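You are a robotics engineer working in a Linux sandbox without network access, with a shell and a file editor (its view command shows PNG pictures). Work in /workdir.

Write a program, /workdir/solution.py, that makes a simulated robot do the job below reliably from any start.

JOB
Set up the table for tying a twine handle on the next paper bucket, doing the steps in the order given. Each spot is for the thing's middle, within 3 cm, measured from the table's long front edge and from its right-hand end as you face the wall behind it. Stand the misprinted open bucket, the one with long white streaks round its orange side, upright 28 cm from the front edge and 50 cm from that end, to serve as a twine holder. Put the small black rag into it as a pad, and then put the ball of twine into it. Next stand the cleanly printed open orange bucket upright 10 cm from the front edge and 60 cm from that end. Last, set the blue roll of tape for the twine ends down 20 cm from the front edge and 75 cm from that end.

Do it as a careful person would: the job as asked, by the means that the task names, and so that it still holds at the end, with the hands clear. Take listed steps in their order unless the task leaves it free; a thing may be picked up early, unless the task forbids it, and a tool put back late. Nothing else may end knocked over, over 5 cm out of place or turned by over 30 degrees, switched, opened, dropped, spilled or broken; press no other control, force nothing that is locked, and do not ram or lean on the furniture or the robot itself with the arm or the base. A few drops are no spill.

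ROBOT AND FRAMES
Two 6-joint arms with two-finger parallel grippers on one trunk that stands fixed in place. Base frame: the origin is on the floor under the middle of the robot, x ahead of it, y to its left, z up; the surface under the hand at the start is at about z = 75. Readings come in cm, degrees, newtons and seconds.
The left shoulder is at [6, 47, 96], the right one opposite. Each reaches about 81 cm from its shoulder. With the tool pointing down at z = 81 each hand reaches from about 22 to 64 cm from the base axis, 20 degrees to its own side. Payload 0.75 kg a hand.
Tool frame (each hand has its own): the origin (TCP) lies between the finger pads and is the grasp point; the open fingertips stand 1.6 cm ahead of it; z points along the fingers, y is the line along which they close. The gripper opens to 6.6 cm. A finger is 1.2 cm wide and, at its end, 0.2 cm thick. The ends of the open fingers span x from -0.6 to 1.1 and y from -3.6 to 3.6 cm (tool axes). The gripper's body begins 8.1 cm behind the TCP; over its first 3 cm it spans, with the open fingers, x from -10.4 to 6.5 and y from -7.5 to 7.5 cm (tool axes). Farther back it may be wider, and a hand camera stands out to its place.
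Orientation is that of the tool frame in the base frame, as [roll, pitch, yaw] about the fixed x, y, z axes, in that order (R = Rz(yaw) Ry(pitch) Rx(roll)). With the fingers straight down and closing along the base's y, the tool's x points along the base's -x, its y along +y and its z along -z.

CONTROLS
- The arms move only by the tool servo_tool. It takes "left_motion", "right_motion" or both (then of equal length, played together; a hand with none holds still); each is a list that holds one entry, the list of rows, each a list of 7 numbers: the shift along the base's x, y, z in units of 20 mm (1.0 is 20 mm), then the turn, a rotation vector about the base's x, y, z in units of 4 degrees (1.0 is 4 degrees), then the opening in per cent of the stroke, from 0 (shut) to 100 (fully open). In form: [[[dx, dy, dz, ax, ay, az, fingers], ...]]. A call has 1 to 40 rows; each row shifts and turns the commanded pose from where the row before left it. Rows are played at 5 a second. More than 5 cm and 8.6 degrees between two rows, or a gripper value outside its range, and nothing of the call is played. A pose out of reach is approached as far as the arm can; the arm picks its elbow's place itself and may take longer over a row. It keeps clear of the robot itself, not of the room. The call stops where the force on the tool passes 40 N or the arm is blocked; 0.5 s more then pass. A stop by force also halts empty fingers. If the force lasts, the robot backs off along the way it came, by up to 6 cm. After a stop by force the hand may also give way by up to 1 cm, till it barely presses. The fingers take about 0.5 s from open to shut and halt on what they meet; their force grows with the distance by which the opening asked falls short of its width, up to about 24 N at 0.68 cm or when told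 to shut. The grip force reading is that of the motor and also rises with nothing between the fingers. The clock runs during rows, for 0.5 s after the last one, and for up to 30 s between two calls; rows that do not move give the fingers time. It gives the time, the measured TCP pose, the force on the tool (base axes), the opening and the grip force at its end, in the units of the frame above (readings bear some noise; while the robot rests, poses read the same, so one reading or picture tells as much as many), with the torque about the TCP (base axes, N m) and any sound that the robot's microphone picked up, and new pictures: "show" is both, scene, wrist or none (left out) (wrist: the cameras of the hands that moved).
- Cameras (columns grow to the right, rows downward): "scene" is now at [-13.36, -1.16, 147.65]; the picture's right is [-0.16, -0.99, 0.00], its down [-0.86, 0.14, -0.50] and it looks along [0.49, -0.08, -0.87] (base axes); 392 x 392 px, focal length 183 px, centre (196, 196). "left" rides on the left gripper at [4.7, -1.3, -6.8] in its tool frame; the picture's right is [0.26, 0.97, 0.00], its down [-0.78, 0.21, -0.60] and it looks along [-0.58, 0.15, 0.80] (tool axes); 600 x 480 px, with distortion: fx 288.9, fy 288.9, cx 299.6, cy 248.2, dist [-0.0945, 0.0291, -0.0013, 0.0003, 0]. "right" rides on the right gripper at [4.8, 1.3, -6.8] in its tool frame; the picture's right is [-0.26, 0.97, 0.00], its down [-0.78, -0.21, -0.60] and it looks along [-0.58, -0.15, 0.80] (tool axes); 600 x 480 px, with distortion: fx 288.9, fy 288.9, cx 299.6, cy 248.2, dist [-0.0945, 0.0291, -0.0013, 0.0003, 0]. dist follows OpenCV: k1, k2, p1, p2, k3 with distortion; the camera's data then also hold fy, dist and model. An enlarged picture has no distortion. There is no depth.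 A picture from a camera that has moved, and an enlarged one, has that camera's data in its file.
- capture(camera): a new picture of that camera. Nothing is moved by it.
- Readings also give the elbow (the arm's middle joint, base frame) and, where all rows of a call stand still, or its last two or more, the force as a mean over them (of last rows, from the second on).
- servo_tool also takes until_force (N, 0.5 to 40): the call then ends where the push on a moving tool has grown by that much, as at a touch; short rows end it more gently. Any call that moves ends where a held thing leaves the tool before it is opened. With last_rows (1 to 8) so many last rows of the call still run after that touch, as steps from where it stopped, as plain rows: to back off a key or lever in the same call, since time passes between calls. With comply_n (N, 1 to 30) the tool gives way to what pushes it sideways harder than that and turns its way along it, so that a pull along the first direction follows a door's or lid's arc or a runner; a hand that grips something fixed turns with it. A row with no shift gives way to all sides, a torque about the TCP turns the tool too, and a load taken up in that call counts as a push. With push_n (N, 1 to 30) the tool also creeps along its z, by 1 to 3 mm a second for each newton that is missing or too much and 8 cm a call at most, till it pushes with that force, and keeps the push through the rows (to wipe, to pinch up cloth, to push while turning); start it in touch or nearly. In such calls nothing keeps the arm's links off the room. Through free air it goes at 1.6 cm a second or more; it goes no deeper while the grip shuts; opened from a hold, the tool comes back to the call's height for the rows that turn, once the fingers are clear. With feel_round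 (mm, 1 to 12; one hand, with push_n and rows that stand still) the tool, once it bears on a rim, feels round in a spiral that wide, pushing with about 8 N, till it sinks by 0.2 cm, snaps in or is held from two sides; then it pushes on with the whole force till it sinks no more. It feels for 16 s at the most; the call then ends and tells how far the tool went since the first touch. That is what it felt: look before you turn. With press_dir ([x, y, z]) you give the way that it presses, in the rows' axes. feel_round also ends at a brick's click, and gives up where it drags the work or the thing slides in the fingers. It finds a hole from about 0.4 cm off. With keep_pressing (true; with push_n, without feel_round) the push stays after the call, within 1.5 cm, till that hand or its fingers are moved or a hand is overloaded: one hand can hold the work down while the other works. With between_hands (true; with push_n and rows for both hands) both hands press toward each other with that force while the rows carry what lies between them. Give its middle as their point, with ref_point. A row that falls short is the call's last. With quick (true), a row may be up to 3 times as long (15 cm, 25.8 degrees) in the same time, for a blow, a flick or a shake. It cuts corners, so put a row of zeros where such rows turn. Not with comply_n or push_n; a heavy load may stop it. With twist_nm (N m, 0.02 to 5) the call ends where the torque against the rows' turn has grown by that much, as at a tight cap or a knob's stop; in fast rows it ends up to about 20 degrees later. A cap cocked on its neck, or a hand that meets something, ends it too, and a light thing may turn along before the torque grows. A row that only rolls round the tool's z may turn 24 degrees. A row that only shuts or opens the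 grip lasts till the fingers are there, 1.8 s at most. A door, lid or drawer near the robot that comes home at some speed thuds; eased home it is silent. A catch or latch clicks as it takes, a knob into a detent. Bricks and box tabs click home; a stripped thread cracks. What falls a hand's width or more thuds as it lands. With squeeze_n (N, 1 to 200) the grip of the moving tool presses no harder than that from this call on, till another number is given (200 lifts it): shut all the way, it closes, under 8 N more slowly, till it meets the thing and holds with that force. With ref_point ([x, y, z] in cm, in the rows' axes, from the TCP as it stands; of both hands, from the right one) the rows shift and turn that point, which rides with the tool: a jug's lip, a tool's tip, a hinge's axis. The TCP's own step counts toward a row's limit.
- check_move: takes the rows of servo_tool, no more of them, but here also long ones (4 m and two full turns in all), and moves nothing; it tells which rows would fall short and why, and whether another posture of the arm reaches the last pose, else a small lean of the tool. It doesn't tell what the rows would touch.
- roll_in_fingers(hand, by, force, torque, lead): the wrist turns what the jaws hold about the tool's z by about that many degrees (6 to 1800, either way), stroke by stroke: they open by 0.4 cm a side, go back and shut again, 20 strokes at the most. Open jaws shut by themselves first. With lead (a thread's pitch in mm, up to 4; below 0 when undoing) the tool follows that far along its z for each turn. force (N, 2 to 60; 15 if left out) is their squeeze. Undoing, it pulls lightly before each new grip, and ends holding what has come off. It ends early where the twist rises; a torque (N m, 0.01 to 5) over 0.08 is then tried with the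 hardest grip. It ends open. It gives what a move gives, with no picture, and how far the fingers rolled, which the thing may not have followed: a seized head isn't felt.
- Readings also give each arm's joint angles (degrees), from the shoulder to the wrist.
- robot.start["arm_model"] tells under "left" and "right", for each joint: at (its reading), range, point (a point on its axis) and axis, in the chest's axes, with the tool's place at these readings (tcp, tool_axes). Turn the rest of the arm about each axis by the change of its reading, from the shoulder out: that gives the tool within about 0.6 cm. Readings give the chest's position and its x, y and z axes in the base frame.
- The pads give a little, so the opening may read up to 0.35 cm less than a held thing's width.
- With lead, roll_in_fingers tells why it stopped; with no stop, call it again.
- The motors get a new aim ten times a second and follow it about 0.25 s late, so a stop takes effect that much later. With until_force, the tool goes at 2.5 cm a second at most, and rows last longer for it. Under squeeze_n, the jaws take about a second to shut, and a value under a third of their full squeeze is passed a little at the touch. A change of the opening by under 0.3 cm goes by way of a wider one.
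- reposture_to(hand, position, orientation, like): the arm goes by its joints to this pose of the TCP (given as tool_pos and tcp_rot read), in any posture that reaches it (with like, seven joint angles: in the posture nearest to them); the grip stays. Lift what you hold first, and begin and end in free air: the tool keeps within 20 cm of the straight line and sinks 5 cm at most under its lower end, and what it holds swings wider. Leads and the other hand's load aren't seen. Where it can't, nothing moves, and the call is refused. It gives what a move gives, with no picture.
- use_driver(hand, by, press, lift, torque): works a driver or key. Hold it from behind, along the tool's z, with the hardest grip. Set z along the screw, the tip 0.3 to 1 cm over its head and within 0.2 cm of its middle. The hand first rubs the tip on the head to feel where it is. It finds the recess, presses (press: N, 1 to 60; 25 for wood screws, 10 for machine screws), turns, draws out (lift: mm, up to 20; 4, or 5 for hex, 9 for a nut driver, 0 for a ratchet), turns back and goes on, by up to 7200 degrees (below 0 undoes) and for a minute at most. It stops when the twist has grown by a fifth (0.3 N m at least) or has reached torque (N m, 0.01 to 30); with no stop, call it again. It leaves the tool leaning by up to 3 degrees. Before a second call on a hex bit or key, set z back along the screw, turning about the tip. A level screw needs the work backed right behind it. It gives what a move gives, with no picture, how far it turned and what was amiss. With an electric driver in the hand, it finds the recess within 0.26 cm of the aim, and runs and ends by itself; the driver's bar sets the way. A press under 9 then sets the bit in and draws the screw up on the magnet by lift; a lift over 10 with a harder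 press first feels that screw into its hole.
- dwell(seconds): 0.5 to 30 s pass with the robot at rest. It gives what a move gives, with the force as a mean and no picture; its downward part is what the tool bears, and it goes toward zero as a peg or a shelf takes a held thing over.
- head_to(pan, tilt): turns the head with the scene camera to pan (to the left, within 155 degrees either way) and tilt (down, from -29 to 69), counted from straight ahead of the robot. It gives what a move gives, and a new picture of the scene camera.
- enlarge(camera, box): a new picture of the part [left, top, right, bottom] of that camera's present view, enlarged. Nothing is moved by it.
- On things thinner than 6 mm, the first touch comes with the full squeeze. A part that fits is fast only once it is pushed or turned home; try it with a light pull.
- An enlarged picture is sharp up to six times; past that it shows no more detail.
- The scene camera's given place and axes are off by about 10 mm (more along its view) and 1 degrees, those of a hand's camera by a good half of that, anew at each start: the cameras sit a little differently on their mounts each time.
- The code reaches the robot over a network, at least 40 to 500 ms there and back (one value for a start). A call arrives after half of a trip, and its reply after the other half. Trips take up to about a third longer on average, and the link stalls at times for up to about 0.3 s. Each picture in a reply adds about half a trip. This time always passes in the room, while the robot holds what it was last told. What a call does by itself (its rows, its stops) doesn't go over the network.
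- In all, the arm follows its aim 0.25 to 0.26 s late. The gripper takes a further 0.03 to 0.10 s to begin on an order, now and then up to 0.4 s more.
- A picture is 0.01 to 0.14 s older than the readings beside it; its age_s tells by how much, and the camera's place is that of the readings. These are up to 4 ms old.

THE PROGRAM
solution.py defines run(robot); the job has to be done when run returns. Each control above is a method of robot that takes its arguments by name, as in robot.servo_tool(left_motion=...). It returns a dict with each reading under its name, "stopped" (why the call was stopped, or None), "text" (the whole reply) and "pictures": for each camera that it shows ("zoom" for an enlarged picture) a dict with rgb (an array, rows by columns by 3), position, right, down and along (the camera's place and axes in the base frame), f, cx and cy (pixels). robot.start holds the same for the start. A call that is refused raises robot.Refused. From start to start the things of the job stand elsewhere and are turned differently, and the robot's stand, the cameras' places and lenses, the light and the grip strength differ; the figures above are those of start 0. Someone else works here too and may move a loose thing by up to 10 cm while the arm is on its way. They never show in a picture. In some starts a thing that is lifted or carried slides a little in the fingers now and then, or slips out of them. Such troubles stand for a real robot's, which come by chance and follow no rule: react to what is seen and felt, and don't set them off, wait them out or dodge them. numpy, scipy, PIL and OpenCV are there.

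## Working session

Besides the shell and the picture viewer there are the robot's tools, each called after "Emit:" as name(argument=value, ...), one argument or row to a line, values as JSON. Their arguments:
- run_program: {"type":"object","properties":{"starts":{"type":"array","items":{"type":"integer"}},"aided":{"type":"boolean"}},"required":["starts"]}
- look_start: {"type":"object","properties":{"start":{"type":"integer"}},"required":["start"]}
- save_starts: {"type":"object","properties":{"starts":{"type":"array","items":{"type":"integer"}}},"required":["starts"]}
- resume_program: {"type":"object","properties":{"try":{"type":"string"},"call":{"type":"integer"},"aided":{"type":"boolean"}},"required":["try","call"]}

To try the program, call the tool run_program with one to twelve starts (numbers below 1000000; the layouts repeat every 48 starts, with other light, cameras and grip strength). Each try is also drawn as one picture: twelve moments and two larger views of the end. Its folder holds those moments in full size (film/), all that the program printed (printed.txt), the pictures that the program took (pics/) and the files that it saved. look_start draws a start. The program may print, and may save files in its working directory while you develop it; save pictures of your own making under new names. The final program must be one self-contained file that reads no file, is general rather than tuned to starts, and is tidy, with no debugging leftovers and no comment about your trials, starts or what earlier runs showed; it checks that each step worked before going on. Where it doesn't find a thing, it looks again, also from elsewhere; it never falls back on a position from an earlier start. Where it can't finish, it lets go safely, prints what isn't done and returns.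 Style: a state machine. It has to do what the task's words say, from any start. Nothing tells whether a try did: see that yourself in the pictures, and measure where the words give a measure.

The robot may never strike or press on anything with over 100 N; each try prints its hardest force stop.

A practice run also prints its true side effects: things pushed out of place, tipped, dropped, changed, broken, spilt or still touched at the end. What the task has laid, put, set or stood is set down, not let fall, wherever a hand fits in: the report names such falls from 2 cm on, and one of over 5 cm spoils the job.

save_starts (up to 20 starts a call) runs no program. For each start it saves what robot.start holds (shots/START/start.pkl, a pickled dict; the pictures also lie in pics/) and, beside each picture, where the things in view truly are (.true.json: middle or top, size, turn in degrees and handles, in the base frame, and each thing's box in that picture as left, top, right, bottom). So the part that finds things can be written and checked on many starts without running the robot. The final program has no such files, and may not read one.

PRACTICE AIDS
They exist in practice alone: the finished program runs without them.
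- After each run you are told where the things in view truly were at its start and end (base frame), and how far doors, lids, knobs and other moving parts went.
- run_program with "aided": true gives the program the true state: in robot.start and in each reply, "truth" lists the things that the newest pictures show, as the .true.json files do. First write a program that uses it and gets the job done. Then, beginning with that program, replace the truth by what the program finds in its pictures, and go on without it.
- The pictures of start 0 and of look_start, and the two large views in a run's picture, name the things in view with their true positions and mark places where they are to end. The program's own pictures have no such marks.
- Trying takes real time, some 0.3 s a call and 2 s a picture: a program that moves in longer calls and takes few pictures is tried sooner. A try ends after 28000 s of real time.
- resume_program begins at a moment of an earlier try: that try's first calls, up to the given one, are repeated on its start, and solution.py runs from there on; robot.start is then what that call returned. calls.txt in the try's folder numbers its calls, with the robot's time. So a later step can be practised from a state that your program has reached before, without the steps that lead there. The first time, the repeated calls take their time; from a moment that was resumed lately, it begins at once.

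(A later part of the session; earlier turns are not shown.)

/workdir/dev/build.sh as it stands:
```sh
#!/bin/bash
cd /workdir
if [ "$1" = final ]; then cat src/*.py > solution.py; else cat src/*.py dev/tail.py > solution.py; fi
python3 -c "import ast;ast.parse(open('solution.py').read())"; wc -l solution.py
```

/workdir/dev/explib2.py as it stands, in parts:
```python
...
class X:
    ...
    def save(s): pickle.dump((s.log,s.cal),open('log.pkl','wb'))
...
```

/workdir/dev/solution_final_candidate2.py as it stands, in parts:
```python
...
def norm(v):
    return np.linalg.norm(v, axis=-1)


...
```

```bash
cd /workdir && python3 - <<'E'
import numpy as np
R={6032:((51.4,61.4),(43.5,-9.3),(25.9,2.0),(35.9,16.0),(45.6,-9.2),(45.9,-6.6)),
6081:((56.4,61.4),(48.3,-8.5),(30.2,2.0),(40.6,16.6),(49.5,-7.1),(51.5,-10.3)),
6130:((51.4,71.4),(44.3,1.3),(26.5,11.9),(36.2,27.1),(45.1,3.1),(48.0,0.6)),
6180:((56.4,66.4),(48.3,-3.3),(30.4,6.9),(40.8,21.7),(np.nan,np.nan),(51.3,-1.1)),
6229:((56.4,66.4),(48.1,-3.4),(30.3,7.1),(41.0,22.1),(49.2,-2.1),(49.4,-6.8)),
6278:((61.4,66.4),(53.0,-3.2),(35.0,7.0),(45.8,21.8),(54.2,-1.1),(55.2,-0.2)),
6327:((61.4,61.4),(52.3,-8.3),(34.4,1.7),(44.9,16.8),(54.1,-8.2),(54.0,-4.9)),
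6376:((56.4,71.4),(49.4,1.3),(30.6,11.9),(40.6,26.8),(50.8,3.8),(52.2,-1.0)),
6425:((56.4,66.4),(48.4,-2.7),(30.1,7.1),(40.6,21.4),(49.1,-2.5),(49.6,0.8)),
6474:((56.4,66.4),(48.3,-3.4),(30.3,7.1),(40.9,22.1),(49.5,-2.4),(49.5,0.0))}
for s,v in R.items():
    v=np.array(v); off=v[0]-(56.4,66.4)
    g=np.array([(48,-3),(30,7),(40,22)])+off
    print(s,np.linalg.norm(v[1:4]-g,axis=1).round(1),'rag/ball from holder axis',np.linalg.norm(v[4:]-v[1],axis=1).round(1))
E
ls runs/053_start6180 runs/053_start6180/pics | tail -50; cat runs/053_start6180/calls.txt | grep -v servo | tail -42
```

```text
6032 [1.4 0.9 1.3] rag/ball from holder axis [2.1 3.6]
6081 [0.6 0.2 0.7] rag/ball from holder axis [1.8 3.7]
6130 [1.5 1.5 1.2] rag/ball from holder axis [2.  3.8]
6180 [0.4 0.4 0.9] rag/ball from holder axis [nan 3.7]
6229 [0.4 0.3 1. ] rag/ball from holder axis [1.7 3.6]
6278 [0.2 0.  0.8] rag/ball from holder axis [2.4 3.7]
6327 [0.8 0.7 0.2] rag/ball from holder axis [1.8 3.8]
6376 [1.6 0.6 0.6] rag/ball from holder axis [2.9 3.6]
6425 [0.5 0.1 0.8] rag/ball from holder axis [0.7 3.7]
6474 [0.5 0.3 0.9] rag/ball from holder axis [1.6 3.6]
077_right.json
077_right.png
080_zoom.json
080_zoom.png
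083_left.json
083_left.png
085_left.json
085_left.png
088_left.json
088_left.png
090_left.json
090_left.png
106_left.json
106_left.png
117_left.json
117_left.png
120_zoom.json
120_zoom.png
122_right.json
122_right.png
124_right.json
124_right.png
140_right.json
140_right.png
156_right.json
156_right.png
159_zoom.json
159_zoom.png
161_left.json
161_left.png
163_left.json
163_left.png
168_left.json
168_left.png
172_left.json
172_left.png
174_left.json
174_left.png
180_left.json
180_left.png
182_zoom.json
182_zoom.png
184_left.json
184_left.png
186_left.json
186_left.png
201_left.json
201_left.png
203_zoom.json
203_zoom.png
3 8.1 s head_to
4 8.4 s enlarge
5 8.8 s enlarge
6 9.2 s enlarge
7 9.7 s enlarge
8 10.0 s enlarge
10 14.7 s capture
12 17.1 s capture
17 23.6 s capture
20 27.7 s capture
22 33.5 s capture
28 42.8 s capture
30 46.5 s enlarge
32 52.1 s capture
34 54.9 s capture
45 81.3 s capture
61 110.3 s capture
63 114.1 s enlarge
65 128.2 s capture
67 131.1 s capture
69 140.6 s capture
71 143.3 s capture
84 168.4 s capture
94 182.7 s capture
96 187.0 s enlarge
98 193.2 s capture
100 196.0 s capture
114 219.8 s capture
128 246.4 s capture
130 250.6 s enlarge
132 254.2 s capture
134 256.6 s capture
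139 263.2 s capture
142 267.2 s capture
144 271.5 s capture
149 279.9 s capture
151 283.2 s enlarge
153 288.4 s capture
155 291.1 s capture
168 314.6 s capture
170 320.3 s enlarge
```

View /workdir/runs/053_start6180/film.png

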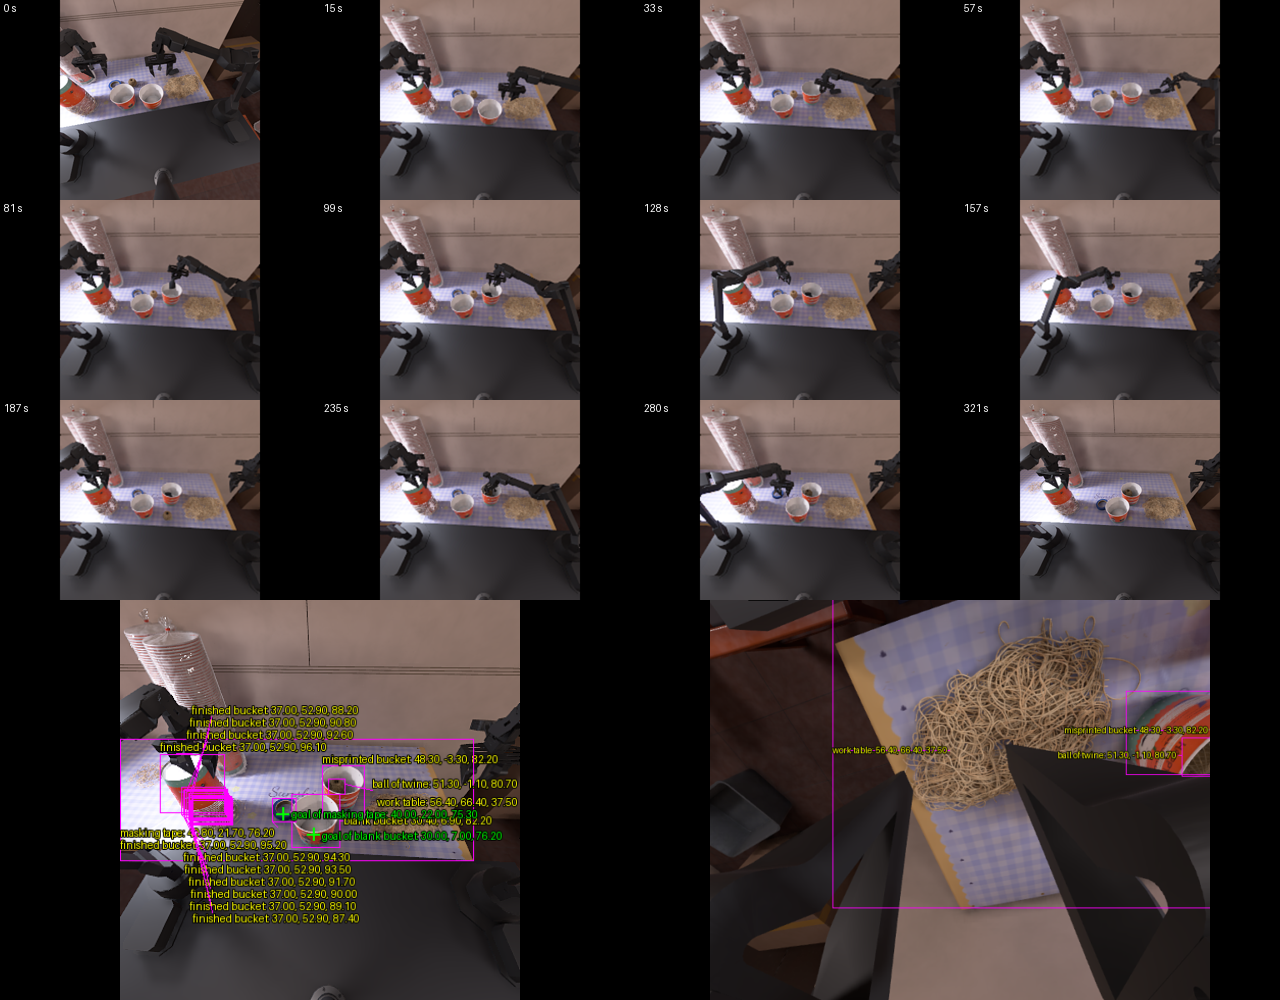

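View /workdir/runs/053_start6180/pics/156_right.png

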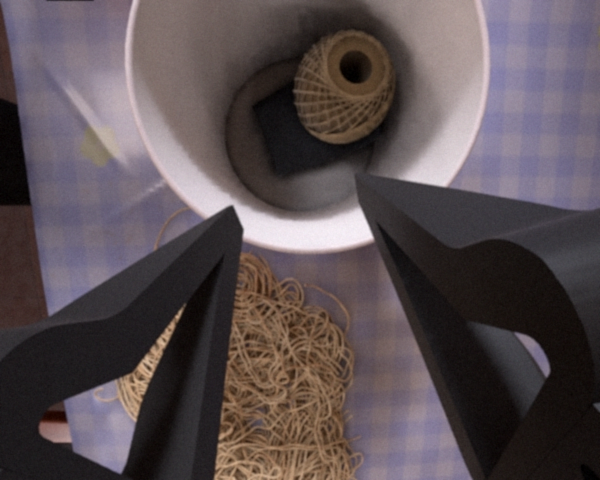

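View /workdir/runs/053_start6180/pics/203_zoom.png

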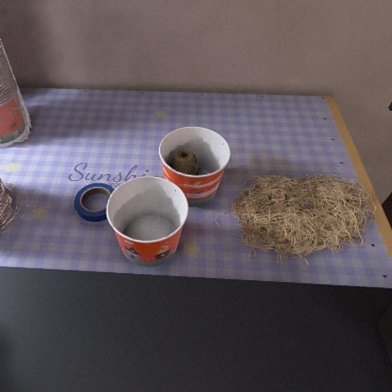

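Emit:
run_program(
  starts=[6523,6572,6621,6670,6719],
  aided=false,
)

```text
start 6523: the program ran to its end; ended at 232 s after 137 calls; force stops 0; side effects: none; picture: runs/054_start6523/film.png
truly, at the start (base frame, cm): misprinted bucket middle [29.0, 3.0, 82.2], turned -90.0 degrees; work table middle [56.4, 71.4, 37.5], turned -90.0 degrees; rag middle [60.3, -23.0, 76.3], its own corners [[58.6, -18.7, 76.4], [61.0, -28.3, 76.4], [60.5, -27.7, 75.3], [58.1, -18.0, 75.3]], 33% lying open; ball of twine middle [51.0, 18.6, 78.6], turned 18.0 degrees; blank bucket middle [34.1, 23.7, 82.2], turned 15.0 degrees; masking tape middle [55.4, 32.9, 76.2], turned -169.0 degrees; twine length middle [35.1, -11.6, 75.1]; twine length middle [34.3, -20.1, 77.3]; twine length middle [33.2, -19.3, 76.7]; twine length middle [38.3, -16.6, 76.8]; twine length middle [33.3, -19.5, 76.6]; twine length middle [33.4, -19.6, 76.5]; twine length middle [38.3, -14.2, 75.8]; twine length middle [33.3, -19.6, 76.4]; twine length middle [37.6, -18.6, 76.8]; twine length middle [38.9, -14.4, 75.8]
truly, at the end (base frame, cm): misprinted bucket middle [48.4, 1.3, 82.2], turned -91.0 degrees; work table middle [56.4, 71.4, 37.5], turned -90.0 degrees; rag middle [48.5, 3.6, 77.2], its own corners [[46.1, -1.0, 76.6], [53.1, 5.8, 77.7], [50.4, 7.8, 76.8], [45.5, 0.6, 76.1]], 37% lying open; ball of twine middle [51.2, -0.9, 79.9], turned 37.0 degrees; blank bucket middle [30.4, 11.9, 82.2], turned 16.0 degrees; masking tape middle [40.5, 26.8, 76.2], turned -170.0 degrees; finished bucket middle [37.0, 57.9, 96.1], turned 60.0 degrees; finished bucket middle [37.0, 57.9, 95.2], turned 50.0 degrees; finished bucket middle [37.0, 57.9, 94.3], turned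 70.0 degrees; finished bucket middle [37.0, 57.9, 93.5], turned 40.0 degrees; finished bucket middle [37.0, 57.9, 92.6], turned 80.0 degrees; finished bucket middle [37.0, 57.9, 91.7], turned 60.0 degrees; finished bucket middle [37.0, 57.9, 90.8], turned 30.0 degrees; finished bucket middle [37.0, 57.9, 90.0], turned 70.0 degrees; twine length middle [37.6, -35.1, 77.1]; finished bucket middle [37.0, 57.9, 89.1], turned 50.0 degrees
The misprinted bucket stands 0.4 cm from its spot.
The rag is in the holder.
The ball of twine is in the holder.
The clean bucket stands 0.1 cm from its spot.
The tape stands 0.2 cm from its spot.
The table is set up.

start 6572: the program ran to its end; ended at 296 s after 170 calls; force stops 0; side effects: none; picture: runs/054_start6572/film.png
truly, at the start (base frame, cm): misprinted bucket middle [34.0, -2.0, 82.2], turned -90.0 degrees; work table middle [61.4, 66.4, 37.5], turned -90.0 degrees; rag middle [65.3, -28.0, 76.3], its own corners [[63.6, -23.7, 76.4], [66.0, -33.3, 76.4], [65.5, -32.7, 75.3], [63.1, -23.0, 75.3]], 33% lying open; ball of twine middle [58.9, 14.6, 78.6], turned -60.0 degrees; blank bucket middle [39.3, 18.4, 82.2], turned -9.0 degrees; masking tape middle [58.9, 28.7, 76.2], turned 83.0 degrees; twine length middle [40.1, -16.6, 75.1]; twine length middle [33.7, -23.0, 75.1]; twine length middle [38.2, -24.3, 76.7]; twine length middle [39.3, -25.1, 77.3]; twine length middle [38.3, -24.5, 76.6]; twine length middle [38.4, -24.6, 76.5]; twine length middle [38.3, -24.6, 76.4]; twine length middle [43.3, -21.6, 76.8]; twine length middle [43.3, -19.2, 75.8]; twine length middle [43.9, -19.4, 75.8]
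truly, at the end (base frame, cm): misprinted bucket middle [52.9, -2.7, 82.2], turned -129.0 degrees; work table middle [61.4, 66.4, 37.5], turned -90.0 degrees; rag middle [54.7, -2.5, 77.1], its own corners [[49.4, -2.9, 77.2], [59.2, -4.5, 78.3], [59.5, -1.1, 77.2], [50.7, -3.8, 76.1]], 36% lying open; ball of twine middle [54.6, 0.6, 80.4], turned -4.0 degrees; blank bucket middle [34.3, 6.9, 82.2], turned -9.0 degrees; masking tape middle [45.0, 21.6, 76.2], turned 53.0 degrees; finished bucket middle [42.0, 52.9, 96.1], turned 60.0 degrees; finished bucket middle [42.0, 52.9, 95.2], turned 50.0 degrees; finished bucket middle [42.0, 52.9, 94.3], turned 70.0 degrees; finished bucket middle [42.0, 52.9, 93.5], turned 40.0 degrees; finished bucket middle [42.0, 52.9, 92.6], turned 80.0 degrees; finished bucket middle [42.0, 52.9, 91.7], turned 60.0 degrees; finished bucket middle [42.0, 52.9, 90.8], turned 30.0 degrees; finished bucket middle [42.0, 52.9, 90.0], turned 70.0 degrees; finished bucket middle [42.0, 52.9, 89.1], turned 50.0 degrees; finished bucket middle [42.0, 52.9, 88.2], turned 90.0 degrees
The misprinted bucket stands 0.3 cm from its spot.
The rag is in the holder.
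The ball of twine is in the holder.
The clean bucket stands 0.3 cm from its spot.
The tape stands 0.4 cm from its spot.
The table is set up.

start 6621: the program ran to its end; ended at 338 s after 175 calls; force stops 0; side effects: none; picture: runs/054_start6621/film.png
truly, at the start (base frame, cm): misprinted bucket middle [29.0, -2.0, 82.2], turned -90.0 degrees; work table middle [56.4, 66.4, 37.5], turned -90.0 degrees; rag middle [60.3, -28.0, 76.3], its own corners [[58.6, -23.7, 76.4], [61.0, -33.3, 76.4], [60.5, -32.7, 75.3], [58.1, -23.0, 75.3]], 33% lying open; ball of twine middle [53.7, 13.5, 78.6], turned -177.0 degrees; blank bucket middle [34.8, 18.7, 82.2], turned -8.0 degrees; masking tape middle [56.5, 27.0, 76.2], turned 56.0 degrees; twine length middle [35.1, -16.6, 75.1]; twine length middle [34.3, -25.1, 77.3]; twine length middle [33.2, -24.3, 76.7]; twine length middle [38.3, -21.6, 76.8]; twine length middle [33.3, -24.5, 76.6]; twine length middle [33.4, -24.6, 76.5]; twine length middle [38.3, -19.2, 75.8]; twine length middle [33.3, -24.6, 76.4]; twine length middle [38.9, -19.4, 75.8]; twine length middle [28.7, -23.0, 75.1]
truly, at the end (base frame, cm): misprinted bucket middle [48.4, -3.3, 82.2], turned -106.0 degrees; work table middle [56.4, 66.4, 37.5], turned -90.0 degrees; rag middle [50.1, -2.4, 77.0], its own corners [[45.4, -4.1, 77.3], [54.9, -1.2, 77.7], [54.7, -0.8, 76.6], [46.1, -5.0, 76.1]], 34% lying open; ball of twine middle [49.7, 0.3, 80.6], turned -122.0 degrees; blank bucket middle [30.3, 6.9, 82.2], turned -9.0 degrees; masking tape middle [40.7, 21.8, 76.2], turned 40.0 degrees; finished bucket middle [37.0, 52.9, 96.1], turned 60.0 degrees; finished bucket middle [37.0, 52.9, 95.2], turned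 50.0 degrees; finished bucket middle [37.0, 52.9, 94.3], turned 70.0 degrees; finished bucket middle [37.0, 52.9, 93.5], turned 40.0 degrees; finished bucket middle [37.0, 52.9, 92.6], turned 80.0 degrees; finished bucket middle [37.0, 52.9, 91.7], turned 60.0 degrees; finished bucket middle [37.0, 52.9, 90.8], turned 30.0 degrees; finished bucket middle [37.0, 52.9, 90.0], turned 70.0 degrees; finished bucket middle [37.0, 52.9, 89.1], turned 50.0 degrees; finished bucket middle [37.0, 52.9, 88.2], turned 90.0 degrees
The misprinted bucket stands 0.3 cm from its spot.
The rag is in the holder.
The ball of twine is 6 cm from where it was seen.
The ball of twine is in the holder.
The clean bucket stands 0.3 cm from its spot.
The tape stands 0.4 cm from its spot.
The table is set up.

start 6670: the program ran to its end; ended at 300 s after 171 calls; force stops 0; side effects: none; picture: runs/054_start6670/film.png
truly, at the start (base frame, cm): misprinted bucket middle [29.0, -2.0, 82.2], turned -90.0 degrees; work table middle [56.4, 66.4, 37.5], turned -90.0 degrees; rag middle [60.3, -28.0, 76.3], its own corners [[58.6, -23.6, 76.4], [61.0, -33.3, 76.4], [60.5, -32.6, 75.3], [58.1, -23.0, 75.3]], 33% lying open; ball of twine middle [53.4, 13.4, 78.6], turned -1.0 degrees; blank bucket middle [29.5, 18.7, 82.2], turned -93.0 degrees; masking tape middle [53.5, 29.5, 76.2], turned -103.0 degrees; twine length middle [35.1, -16.6, 75.1]; twine length middle [38.3, -19.2, 75.8]; twine length middle [38.3, -21.6, 76.8]; twine length middle [38.9, -19.4, 75.8]; twine length middle [42.0, -17.2, 76.1]; twine length middle [33.2, -24.3, 76.7]; twine length middle [34.3, -25.1, 77.3]; twine length middle [42.4, -17.3, 76.0]; twine length middle [33.4, -24.5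, 76.6]; twine length middle [33.4, -24.6, 76.5]
truly, at the end (base frame, cm): misprinted bucket middle [48.2, -3.4, 82.2], turned -110.0 degrees; work table middle [56.4, 66.4, 37.5], turned -90.0 degrees; ball of twine middle [51.2, -1.1, 80.8], turned -138.0 degrees; blank bucket middle [30.2, 7.0, 82.2], turned -95.0 degrees; masking tape middle [40.6, 21.7, 76.2], turned -86.0 degrees; finished bucket middle [37.0, 52.9, 96.1], turned 60.0 degrees; finished bucket middle [37.0, 52.9, 95.2], turned 50.0 degrees; finished bucket middle [37.0, 52.9, 94.3], turned 70.0 degrees; finished bucket middle [37.0, 52.9, 93.5], turned 40.0 degrees; finished bucket middle [37.0, 52.9, 92.6], turned 80.0 degrees; finished bucket middle [37.0, 52.9, 91.7], turned 60.0 degrees; finished bucket middle [37.0, 52.9, 90.8], turned 30.0 degrees; finished bucket middle [37.0, 52.9, 90.0], turned 70.0 degrees; finished bucket middle [37.0, 52.9, 89.1], turned 50.0 degrees; finished bucket middle [37.0, 52.9, 88.2], turned 90.0 degrees; finished bucket middle [37.0, 52.9, 87.4], turned 70.0 degrees
The misprinted bucket stands 0.3 cm from its spot.
The rag is in the holder.
The ball of twine is in the holder.
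The clean bucket stands 0.3 cm from its spot.
The tape stands 0.2 cm from its spot.
The table is set up.

start 6719: the program ran to its end; ended at 245 s after 141 calls; force stops 0; side effects: none; picture: runs/054_start6719/film.png
truly, at the start (base frame, cm): misprinted bucket middle [29.0, 3.0, 82.2], turned -90.0 degrees; work table middle [56.4, 71.4, 37.5], turned -90.0 degrees; rag middle [60.3, -23.0, 76.3], its own corners [[58.6, -18.7, 76.4], [61.0, -28.3, 76.4], [60.5, -27.7, 75.3], [58.1, -18.0, 75.3]], 33% lying open; ball of twine middle [49.7, 19.0, 78.6], turned 15.0 degrees; blank bucket middle [32.4, 23.7, 82.2], turned 6.0 degrees; masking tape middle [53.7, 35.6, 76.2], turned 87.0 degrees; twine length middle [35.1, -11.6, 75.1]; twine length middle [34.3, -20.1, 77.3]; twine length middle [33.2, -19.3, 76.7]; twine length middle [38.3, -16.6, 76.8]; twine length middle [33.3, -19.5, 76.6]; twine length middle [33.4, -19.6, 76.5]; twine length middle [33.3, -19.6, 76.4]; twine length middle [38.3, -14.2, 75.8]; twine length middle [37.6, -18.6, 76.8]; twine length middle [28.7, -18.0, 75.1]
truly, at the end (base frame, cm): misprinted bucket middle [49.2, 2.3, 82.2], turned -90.0 degrees; work table middle [56.4, 71.4, 37.5], turned -90.0 degrees; rag middle [50.7, 5.2, 77.6], its own corners [[47.2, 2.9, 76.7], [53.3, 7.4, 80.8], [54.1, 6.7, 77.1], [47.6, 4.0, 76.1]], 36% lying open; ball of twine middle [51.8, -0.3, 79.8], turned 55.0 degrees; blank bucket middle [30.2, 11.9, 82.2], turned 1.0 degrees; masking tape middle [40.5, 26.5, 76.2], turned 149.0 degrees; finished bucket middle [37.0, 57.9, 96.1], turned 60.0 degrees; finished bucket middle [37.0, 57.9, 95.2], turned 50.0 degrees; finished bucket middle [37.0, 57.9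, 94.3], turned 70.0 degrees; finished bucket middle [37.0, 57.9, 93.5], turned 40.0 degrees; finished bucket middle [37.0, 57.9, 92.6], turned 80.0 degrees; finished bucket middle [37.0, 57.9, 91.7], turned 60.0 degrees; finished bucket middle [37.0, 57.9, 90.8], turned 30.0 degrees; finished bucket middle [37.0, 57.9, 90.0], turned 70.0 degrees; twine length middle [37.6, -35.1, 77.1]; finished bucket middle [37.0, 57.9, 89.1], turned 50.0 degrees
The misprinted bucket stands 0.3 cm from its spot.
The rag is in the holder.
The ball of twine is 7 cm from where it was seen.
The ball of twine is in the holder.
The clean bucket stands 0.1 cm from its spot.
The tape stands 0.4 cm from its spot.
The table is set up.
```

```bash
cd /workdir && python3 - <<'E'
import numpy as np, glob
from PIL import Image
R={6523:((56.4,71.4),(48.4,1.3),(30.4,11.9),(40.5,26.8),(48.5,3.6),(51.2,-0.9)),
6572:((61.4,66.4),(52.9,-2.7),(34.3,6.9),(45.0,21.6),(54.7,-2.5),(54.6,0.6)),
6621:((56.4,66.4),(48.4,-3.3),(30.3,6.9),(40.7,21.8),(50.1,-2.4),(49.7,0.3)),
6670:((56.4,66.4),(48.2,-3.4),(30.2,7.0),(40.6,21.7),(np.nan,np.nan),(51.2,-1.1)),
6719:((56.4,71.4),(49.2,2.3),(30.2,11.9),(40.5,26.5),(50.7,5.2),(51.8,-0.3))}
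for s,v in R.items():
    v=np.array(v); off=v[0]-(56.4,66.4)
    g=np.array([(48,-3),(30,7),(40,22)])+off
    print(s,np.linalg.norm(v[1:4]-g,axis=1).round(1),'rag/ball from holder axis',np.linalg.norm(v[4:]-v[1],axis=1).round(1))
ds=sorted(glob.glob('runs/053_*'))+sorted(glob.glob('runs/054_*'))
M=Image.new('RGB',(5*300,3*300))
for i,d in enumerate(ds):
    M.paste(Image.open(sorted(glob.glob(d+'/pics/*_zoom.png'))[-1]).convert('RGB').resize((300,300)),(i%5*300,i//5*300))
M.save('dev/final_ends.png')
print(sorted(glob.glob('runs/054_start6670/pics/*_right.png')))
E
cmp solution.py dev/solution_final_candidate2.py && echo same; tail -5 solution.py; grep -c "" solution.py
```

```text
6523 [0.8 0.4 0.5] rag/ball from holder axis [2.3 3.6]
6572 [0.3 0.7 0.4] rag/ball from holder axis [1.8 3.7]
6621 [0.5 0.3 0.7] rag/ball from holder axis [1.9 3.8]
6670 [0.4 0.2 0.7] rag/ball from holder axis [nan 3.8]
6719 [1.2 0.2 0.7] rag/ball from holder axis [3.3 3.7]
['runs/054_start6670/pics/000_right.png', 'runs/054_start6670/pics/012_right.png', 'runs/054_start6670/pics/014_right.png', 'runs/054_start6670/pics/021_right.png', 'runs/054_start6670/pics/025_right.png', 'runs/054_start6670/pics/028_right.png', 'runs/054_start6670/pics/035_right.png', 'runs/054_start6670/pics/040_right.png', 'runs/054_start6670/pics/042_right.png', 'runs/054_start6670/pics/057_right.png', 'runs/054_start6670/pics/076_right.png', 'runs/054_start6670/pics/119_right.png', 'runs/054_start6670/pics/121_right.png', 'runs/054_start6670/pics/140_right.png', 'runs/054_start6670/pics/156_right.png']
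same
        self.park(*self.hands)


def run(robot):
    Job(robot).run()
1707
```

View /workdir/dev/final_ends.png

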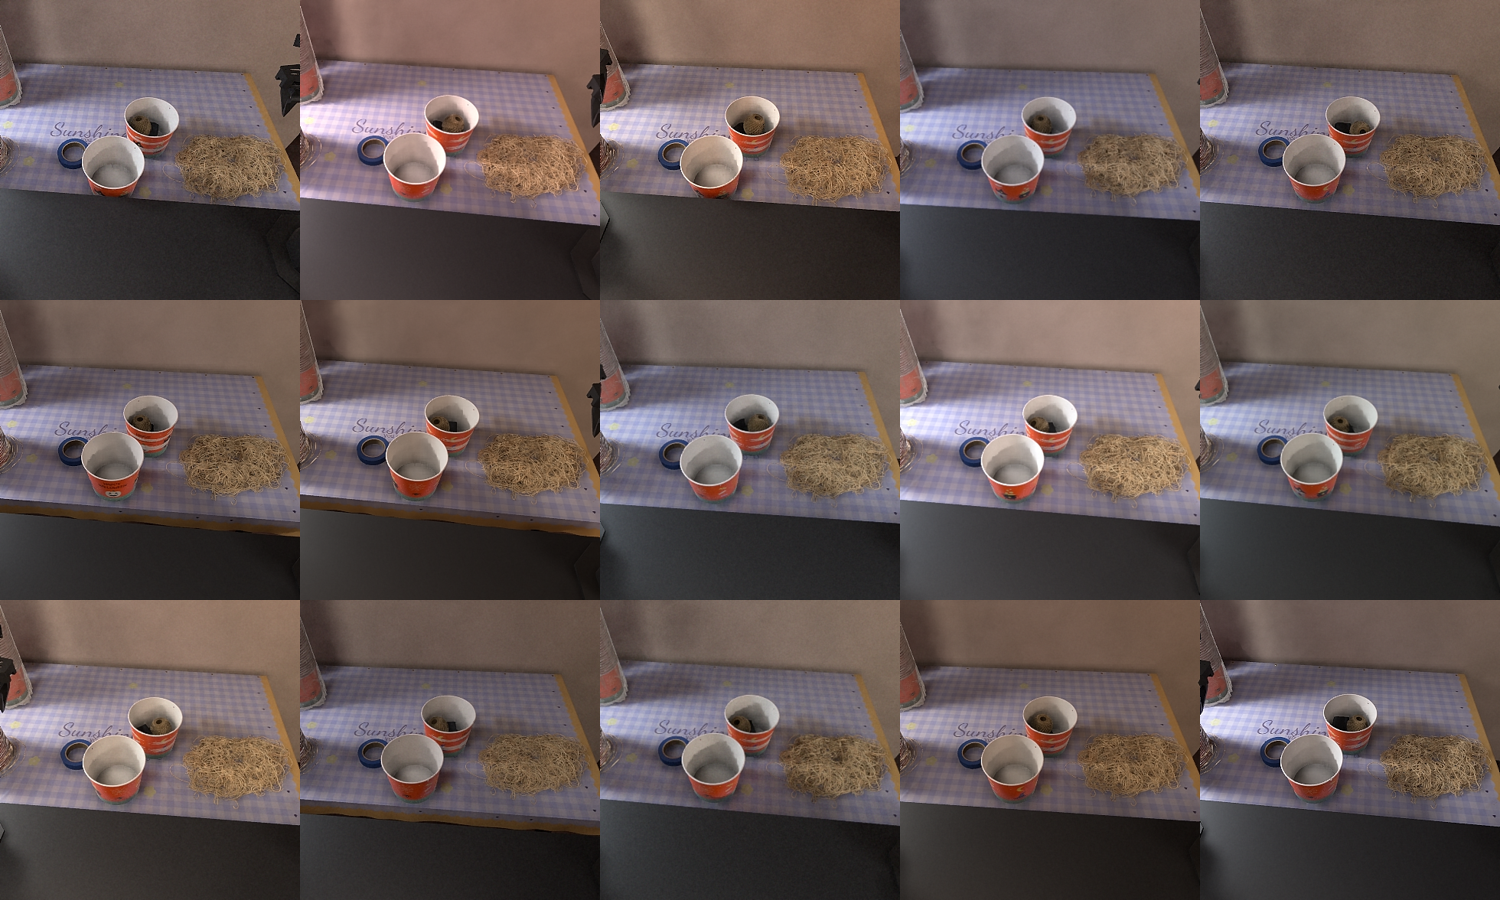

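```bash
cd /workdir && python3 - <<'E'
from PIL import Image
import glob
d='runs/053_start6278'
z=sorted(glob.glob(d+'/pics/*_zoom.png')); print(z)
M=Image.new('RGB',(5*300,2*300))
M.paste(Image.open('runs/054_start6670/pics/156_right.png').convert('RGB').resize((375,300)),(0,0))
for i,f in enumerate(z[5:10]): M.paste(Image.open(f).convert('RGB').resize((300,300)),(i*300,300))
M.save('dev/final_checks.png')
E
grep -v servo runs/053_start6278/calls.txt | tr '\n' ';'
```

```text
['runs/053_start6278/pics/005_zoom.png', 'runs/053_start6278/pics/006_zoom.png', 'runs/053_start6278/pics/007_zoom.png', 'runs/053_start6278/pics/008_zoom.png', 'runs/053_start6278/pics/009_zoom.png', 'runs/053_start6278/pics/038_zoom.png', 'runs/053_start6278/pics/081_zoom.png', 'runs/053_start6278/pics/095_zoom.png', 'runs/053_start6278/pics/129_zoom.png', 'runs/053_start6278/pics/158_zoom.png', 'runs/053_start6278/pics/197_zoom.png', 'runs/053_start6278/pics/221_zoom.png', 'runs/053_start6278/pics/242_zoom.png']
3 8.2 s head_to;4 8.3 s enlarge;5 8.6 s enlarge;6 8.7 s enlarge;7 9.0 s enlarge;8 9.1 s enlarge;10 13.8 s capture;12 16.0 s capture;17 21.8 s capture;20 25.3 s capture;22 30.2 s capture;29 39.8 s capture;31 43.4 s enlarge;33 49.1 s capture;35 51.5 s capture;47 76.6 s capture;62 102.1 s capture;64 105.8 s enlarge;66 119.0 s capture;68 121.5 s capture;69 121.8 s capture;73 128.3 s capture;75 132.4 s enlarge;77 145.5 s capture;79 147.9 s capture;92 171.3 s capture;102 183.8 s capture;104 187.7 s enlarge;106 191.6 s capture;108 193.7 s capture;114 200.3 s capture;119 206.3 s capture;121 208.5 s capture;128 218.9 s capture;130 222.4 s enlarge;132 228.3 s capture;134 230.7 s capture;147 251.5 s capture;163 275.9 s capture;165 279.6 s enlarge;167 282.9 s capture;169 285.1 s capture;174 290.7 s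 capture;177 294.2 s capture;179 297.8 s capture;185 306.6 s capture;187 309.8 s enlarge;189 315.5 s capture;191 317.9 s capture;204 339.4 s capture;206 345.0 s enlarge;
```

View /workdir/dev/final_checks.png

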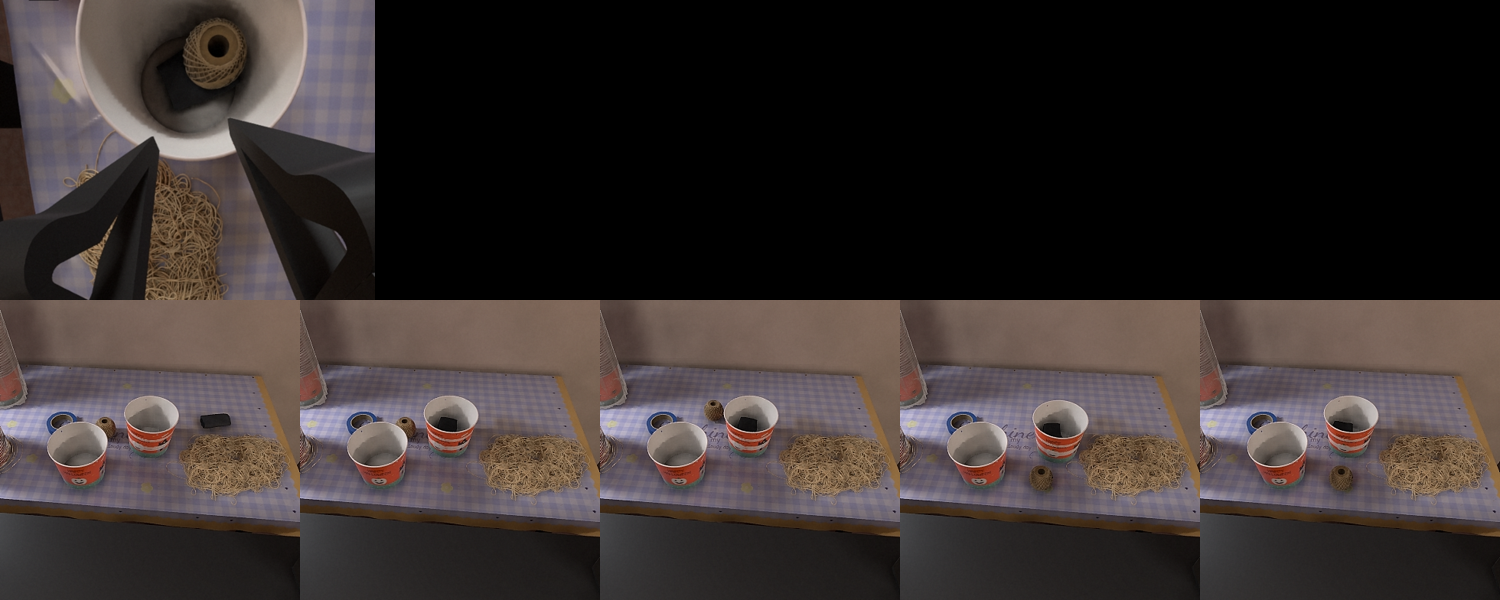

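```bash
cd /workdir && ls runs/053_start6278/pics/*.png | xargs -n1 basename | tr '\n' ' '; sed -n 64,106p runs/053_start6278/calls.txt | cut -c1-160 | tr '\n' ';'; python3 - <<'E'
from PIL import Image, ImageDraw
import glob,os
d='runs/053_start6278'
z=[f for f in sorted(glob.glob(d+'/pics/*.png')) if 82<=int(os.path.basename(f)[:3])<=129 and 'zoom' not in f]
M=Image.new('RGB',(4*400,2*320))
for i,f in enumerate(z[:8]):
    im=Image.open(f).convert('RGB').resize((400,320)); ImageDraw.Draw(im).text((5,5),os.path.basename(f),fill=(255,255,0)); M.paste(im,(i%4*400,i//4*320))
M.save('dev/final_checks2.png')
E
```

```text
000_left.png 000_right.png 000_scene.png 004_scene.png 005_zoom.png 006_zoom.png 007_zoom.png 008_zoom.png 009_zoom.png 012_right.png 014_right.png 020_right.png 024_right.png 026_right.png 035_right.png 038_zoom.png 041_right.png 043_right.png 059_right.png 078_right.png 081_zoom.png 084_left.png 086_left.png 087_left.png 092_left.png 095_zoom.png 098_left.png 100_left.png 115_left.png 127_left.png 129_zoom.png 131_right.png 134_right.png 140_right.png 146_right.png 148_right.png 156_right.png 158_zoom.png 161_right.png 163_right.png 177_right.png 195_right.png 197_zoom.png 199_left.png 201_left.png 207_left.png 210_left.png 212_left.png 219_left.png 221_zoom.png 223_left.png 225_left.png 240_left.png 242_zoom.png 64 105.8 s enlarge;65 118.9 s servo_tool;66 119.0 s capture;67 121.4 s servo_tool;68 121.5 s capture;69 121.8 s capture;70 124.3 s servo_tool;71 125.6 s servo_tool;72 128.2 s servo_tool;73 128.3 s capture;74 132.3 s servo_tool;75 132.4 s enlarge;76 145.4 s servo_tool;77 145.5 s capture;78 147.8 s servo_tool;79 147.9 s capture;80 149.6 s servo_tool;81 151.0 s servo_tool;82 152.2 s servo_tool;83 153.1 s servo_tool;84 154.1 s servo_tool;85 155.1 s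 servo_tool;86 156.0 s servo_tool;87 157.4 s servo_tool;88 159.5 s servo_tool;89 160.9 s servo_tool;90 164.3 s servo_tool;91 171.3 s servo_tool;92 171.3 s capture;93 173.2 s servo_tool;94 174.2 s servo_tool;95 175.2 s servo_tool;96 176.5 s servo_tool;97 177.7 s servo_tool;98 178.8 s servo_tool;99 180.2 s servo_tool;100 182.3 s servo_tool;101 183.7 s servo_tool;102 183.8 s capture;103 187.6 s servo_tool;104 187.7 s enlarge;105 191.6 s servo_tool;106 191.6 s capture;
```

View /workdir/dev/final_checks2.png

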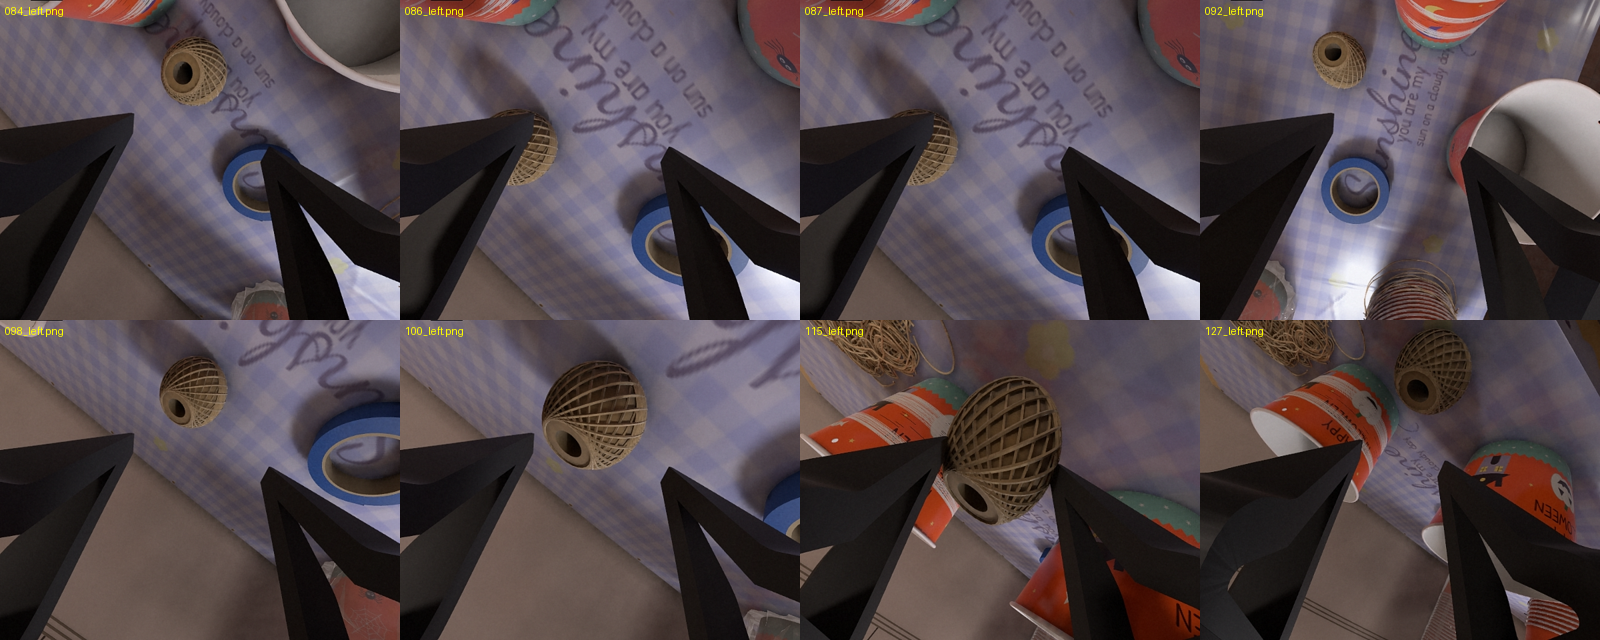

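```bash
cd /workdir && dev/build.sh
```

```text
1784 solution.py
```

Emit:
run_program(
  starts=[6278],
  aided=true,
)

```text
start 6278: the program ran to its end; ended at 287 s after 167 calls; force stops 0; side effects: none; picture: runs/055_start6278/film.png
truly, at the start (base frame, cm): misprinted bucket middle [37.2, -3.2, 82.2], turned -171.0 degrees; work table middle [61.4, 66.4, 37.5], turned -90.0 degrees; rag middle [65.3, -28.0, 76.3], its own corners [[63.6, -23.7, 76.4], [66.0, -33.3, 76.4], [65.5, -32.7, 75.3], [63.1, -23.0, 75.3]], 33% lying open; ball of twine middle [55.3, 12.5, 78.6], turned -82.0 degrees; blank bucket middle [38.4, 17.6, 82.2], turned -175.0 degrees; masking tape middle [58.3, 29.3, 76.2], turned 144.0 degrees; twine length middle [40.1, -16.6, 75.1]; twine length middle [33.7, -23.0, 75.1]; twine length middle [38.2, -24.3, 76.7]; twine length middle [39.3, -25.1, 77.3]; twine length middle [38.3, -24.5, 76.6]; twine length middle [38.4, -24.6, 76.5]; twine length middle [38.3, -24.6, 76.4]; twine length middle [43.3, -21.6, 76.8]; twine length middle [43.3, -19.2, 75.8]; twine length middle [43.9, -19.4, 75.8]
truly, at the end (base frame, cm): misprinted bucket middle [53.1, -3.4, 82.2], turned 153.0 degrees; work table middle [61.4, 66.4, 37.5], turned -90.0 degrees; rag middle [55.7, -3.0, 77.3], its own corners [[50.8, -4.0, 77.1], [59.7, -4.1, 79.6], [59.7, -1.8, 77.1], [51.9, -4.1, 76.1]], 33% lying open; ball of twine middle [54.0, 0.2, 80.5], turned -64.0 degrees; blank bucket middle [35.0, 7.0, 82.2], turned -175.0 degrees; masking tape middle [45.8, 21.7, 76.2], turned 130.0 degrees; finished bucket middle [42.0, 52.9, 96.1], turned 60.0 degrees; finished bucket middle [42.0, 52.9, 95.2], turned 50.0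 degrees; finished bucket middle [42.0, 52.9, 94.3], turned 70.0 degrees; finished bucket middle [42.0, 52.9, 93.5], turned 40.0 degrees; finished bucket middle [42.0, 52.9, 92.6], turned 80.0 degrees; finished bucket middle [42.0, 52.9, 91.7], turned 60.0 degrees; finished bucket middle [42.0, 52.9, 90.8], turned 30.0 degrees; finished bucket middle [42.0, 52.9, 90.0], turned 70.0 degrees; finished bucket middle [42.0, 52.9, 89.1], turned 50.0 degrees; finished bucket middle [42.0, 52.9, 88.2], turned 90.0 degrees
The misprinted bucket stands 0.1 cm from its spot.
The rag is in the holder.
The ball of twine is in the holder.
The clean bucket stands 0.3 cm from its spot.
The tape stands 0.8 cm from its spot.
The table is set up.
```

```bash
cd /workdir && dev/build.sh final && cmp solution.py dev/solution_final_candidate2.py && echo restored; d=$(ls -d runs/055_start6278); awk '$1>=75 && $1<=106' $d/dev.txt | cut -c1-220
```

```text
1707 solution.py
restored
75   l p[54.3  13.95 81.37] ln23 yw32 lag[-0.84  0.58 -3.07] F[4.0, -2.3, -9.2] w5.69 t132.1 HELD[0.2  0.27 2.82] z78.7 tl2  
76   l p[55.35 13.41 83.96] ln23 yw32 lag[-0.66  0.6  -2.51] F[-4.2, 2.7, -6.9] w5.69 t133.5 HELD[0.21 0.21 2.83] z81.3 tl2  
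76 STATE carry ball of twine {'at': 76, 'centre': [55.6, 12.3, 81.3], 'tilt': 2}
77   l p[55.18 13.7  94.97] ln21 yw33 lag[-0.15  0.28 -3.06] F[0.2, 0.3, -8.5] w5.69 t136.8 HELD[0.22 0.24 2.8 ] z92.3 tl0  
78   l p[31.78 -2.02 86.29] ln22 yw20 lag[-0.01  0.29  0.2 ] F[2.0, -1.3, 4.7] w5.69 t143.0 HELD[0.21 0.34 2.9 ] z83.5 tl2  
79   look l innov[0.02 0.05 0.07] [0.09 0.19 0.06]
79 STATE put ball of twine {'at': 79, 'centre': [31.8, -3.0, 83.5], 'tilt': 2}
80   l p[31.84 -2.08 83.14] ln22 yw21 lag[0.02 0.39 0.16] F[1.2, -0.9, 4.1] w5.69 t145.0 HELD[0.15 0.38 2.93] z80.3 tl2  
81   l p[31.69 -2.2  81.94] ln22 yw21 lag[-0.08  0.5   0.01] F[-1.9, 3.6, 3.8] w5.69 t146.2 HELD[0.13 0.29 2.96] z79.1 tl2  
81    LOWERED True [-0.1   0.11 -0.15]
82   l p[31.5  -1.97 81.82] ln21 yw20 lag[-0.28  0.73 -1.13] F[-4.0, 7.4, -2.9] w5.69 t147.3 HELD[0.19 0.32 2.92] z79.0 tl2  
82    before release {'at': 82, 'centre': [31.5, -2.9, 79.0], 'tilt': 2}
83   l p[31.5  -1.99 81.84] ln21 yw20 lag[-0.28  0.71 -1.11] F[1.8, -2.4, -1.3] w6.59 t148.5  {'squeeze_n': 200} 
84   l p[31.38 -1.73 82.15] ln20 yw21 lag[-0.41  0.96 -2.4 ] F[-0.4, -0.6, -8.8] w6.59 t149.7   
85   l p[31.57 -2.04 83.36] ln20 yw21 lag[-0.35  0.89 -2.47] F[2.0, -1.7, -8.8] w6.59 t150.8   
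86    MOVED ball of twine [31.6, -3.0, 78.6] 85 [32.0, -3.8, 78.6]
86   l p[31.6  -2.07 83.48] ln20 yw21 lag[-0.32  0.87 -2.35] F[3.5, -3.2, -8.1] w3.99 t152.2  {'squeeze_n': 200} 
87   l p[31.05  0.11 91.11] ln18 yw21 lag[-0.4   0.4  -2.32] F[-0.1, -0.9, -8.9] w3.99 t154.6   
88   l p[31.46 -0.4  93.46] ln18 yw21 lag[-0.41  0.29 -2.25] F[-1.1, -0.8, -8.7] w3.99 t155.9   
88 STATE check ball of twine {'at': 88, 'centre': [32.0, -3.8, 78.6], 'tilt': 0}
89   look l innov[-0.01  0.02 -0.15] [ 0.1  -0.14 -0.04]
89    find ball of twine: True [31.8 -3.7]  err[-0.2  0.1] at89 z78.6 tilt0
89 STATE choose ball of twine {'at': 89, 'centre': [32.0, -3.8, 78.6], 'tilt': 0}
90   l p[ 26.07  35.93 111.72] ln1 yw0 lag[ 0.07 -0.07 -0.29] F[1.0, -3.0, -8.0] w3.99 t160.0   
91    find misprinted bucket: True [52.8 -3.3]  err[-0.3  0.1] at91 z82.2 tilt0
91    find clean bucket: True [38.2 17.7]  err[-0.2  0.1] at91 z82.2 tilt0
91    find ball of twine: True [31.7 -3.7]  err[-0.3  0.1] at91 z78.6 tilt0
91    find tape: True [58.1 29.4]  err[-0.2  0.1] at91 z76.2 tilt0
91 STATE reach ball of twine {'at': 91, 'centre': [32.0, -3.8, 78.6], 'tilt': 0}
91    plan ball of twine right 3 None 2.1s
92   r p[29.76 -4.85 95.9 ] ln8 yw0 lag[-0.11 -0.41  0.21] F[-6.8, -16.3, -3.4] w6.59 t166.2   
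93   look r innov[ 0.03  0.01 -0.1 ] [-0.03 -0.14  0.11]
93    find ball of twine: True [31.9 -3.7]  err[-0.1  0.1] at93 z78.6 tilt0
94   r p[30.88 -4.15 87.37] ln8 yw0 lag[-0.31 -0.11  0.61] F[0.2, 3.4, 6.1] w6.59 t168.7   
95   look r innov[-0.02 -0.05 -0.04] [ 0.02 -0.07  0.1 ]
95    find ball of twine: True [31.9 -3.7]  err[-0.1  0.1] at95 z78.6 tilt0
95 STATE take ball of twine {'at': 95, 'centre': [32.0, -3.8, 78.6], 'tilt': 0}
96   r p[31.31 -4.12 84.81] ln9 yw0 lag[-0.27 -0.18  0.56] F[0.1, -0.2, 4.9] w6.59 t170.8   
97   r p[31.39 -4.15 82.6 ] ln8 yw0 lag[-0.48 -0.41  0.28] F[-8.2, -13.6, 2.8] w6.59 t172.2   
98   r p[31.73 -3.73 81.82] ln8 yw0 lag[-0.6  -0.32  0.7 ] F[-7.9, -12.8, 7.4] w6.59 t173.3   
98    LOWERED True [-0.11  0.09  0.41]
99   r p[32.08 -3.53 81.43] ln9 yw0 lag[-0.45 -0.06  1.31] F[-7.3, -8.9, 14.9] w6.59 t174.5   
100   r p[32.17 -3.42 81.06] ln9 yw0 lag[-0.2   0.31  1.53] F[2.2, 5.8, 13.2] w6.59 t175.5   
101    MOVED ball of twine [32.3, -3.6, 78.6] 100 [32.2, -3.9, 78.6]
101   r p[32.1  -3.64 80.78] ln9 yw0 lag[-0.02  0.45  1.49] F[6.1, 11.7, 11.9] w6.59 t176.4   
102    MOVED ball of twine [32.2, -3.9, 78.6] 101 [32.2, -4.2, 78.6]
102   r p[32.07 -3.69 80.68] ln9 yw0 lag[-0.05  0.4   1.39] F[-2.9, -0.4, 11.8] w5.8 t177.6 HELD[ 0.37 -0.56  2.01] z78.6 tl0 {'squeeze_n': 200} 
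103   r p[31.45 -4.69 82.17] ln7 yw0 lag[-0.62 -0.99 -2.03] F[-0.7, -0.8, -10.7] w5.8 t179.8 HELD[ 0.4  -0.5   2.01] z80.1 tl2  
104   r p[32.18 -3.42 84.09] ln8 yw0 lag[-0.51 -0.73 -1.11] F[-3.6, -7.9, -5.9] w5.8 t180.9 HELD[ 0.36 -0.51  2.04] z82.0 tl1  
104 STATE carry ball of twine {'at': 104, 'centre': [32.3, -3.9, 82.0], 'tilt': 1}
105   r p[32.01 -3.73 95.92] ln7 yw0 lag[-0.18 -0.3  -2.09] F[1.5, 1.7, -8.4] w5.8 t184.0 HELD[ 0.36 -0.53  2.07] z93.8 tl3  
106   r p[32.22 -3.33 98.52] ln7 yw0 lag[-0.14 -0.22 -1.57] F[-1.9, -5.4, -9.3] w5.8 t185.3 HELD[ 0.38 -0.55  2.07] z96.4 tl2  
```

```bash
cd /workdir && cat > solution.py <<'E'
def run(robot):
    r = robot.capture(camera="scene")
    for k in ("left_tool_pos", "left_tcp_rot", "left_force", "left_elbow"):
        print(k, robot.start.get(k))
E
```

```text
(no output)
```

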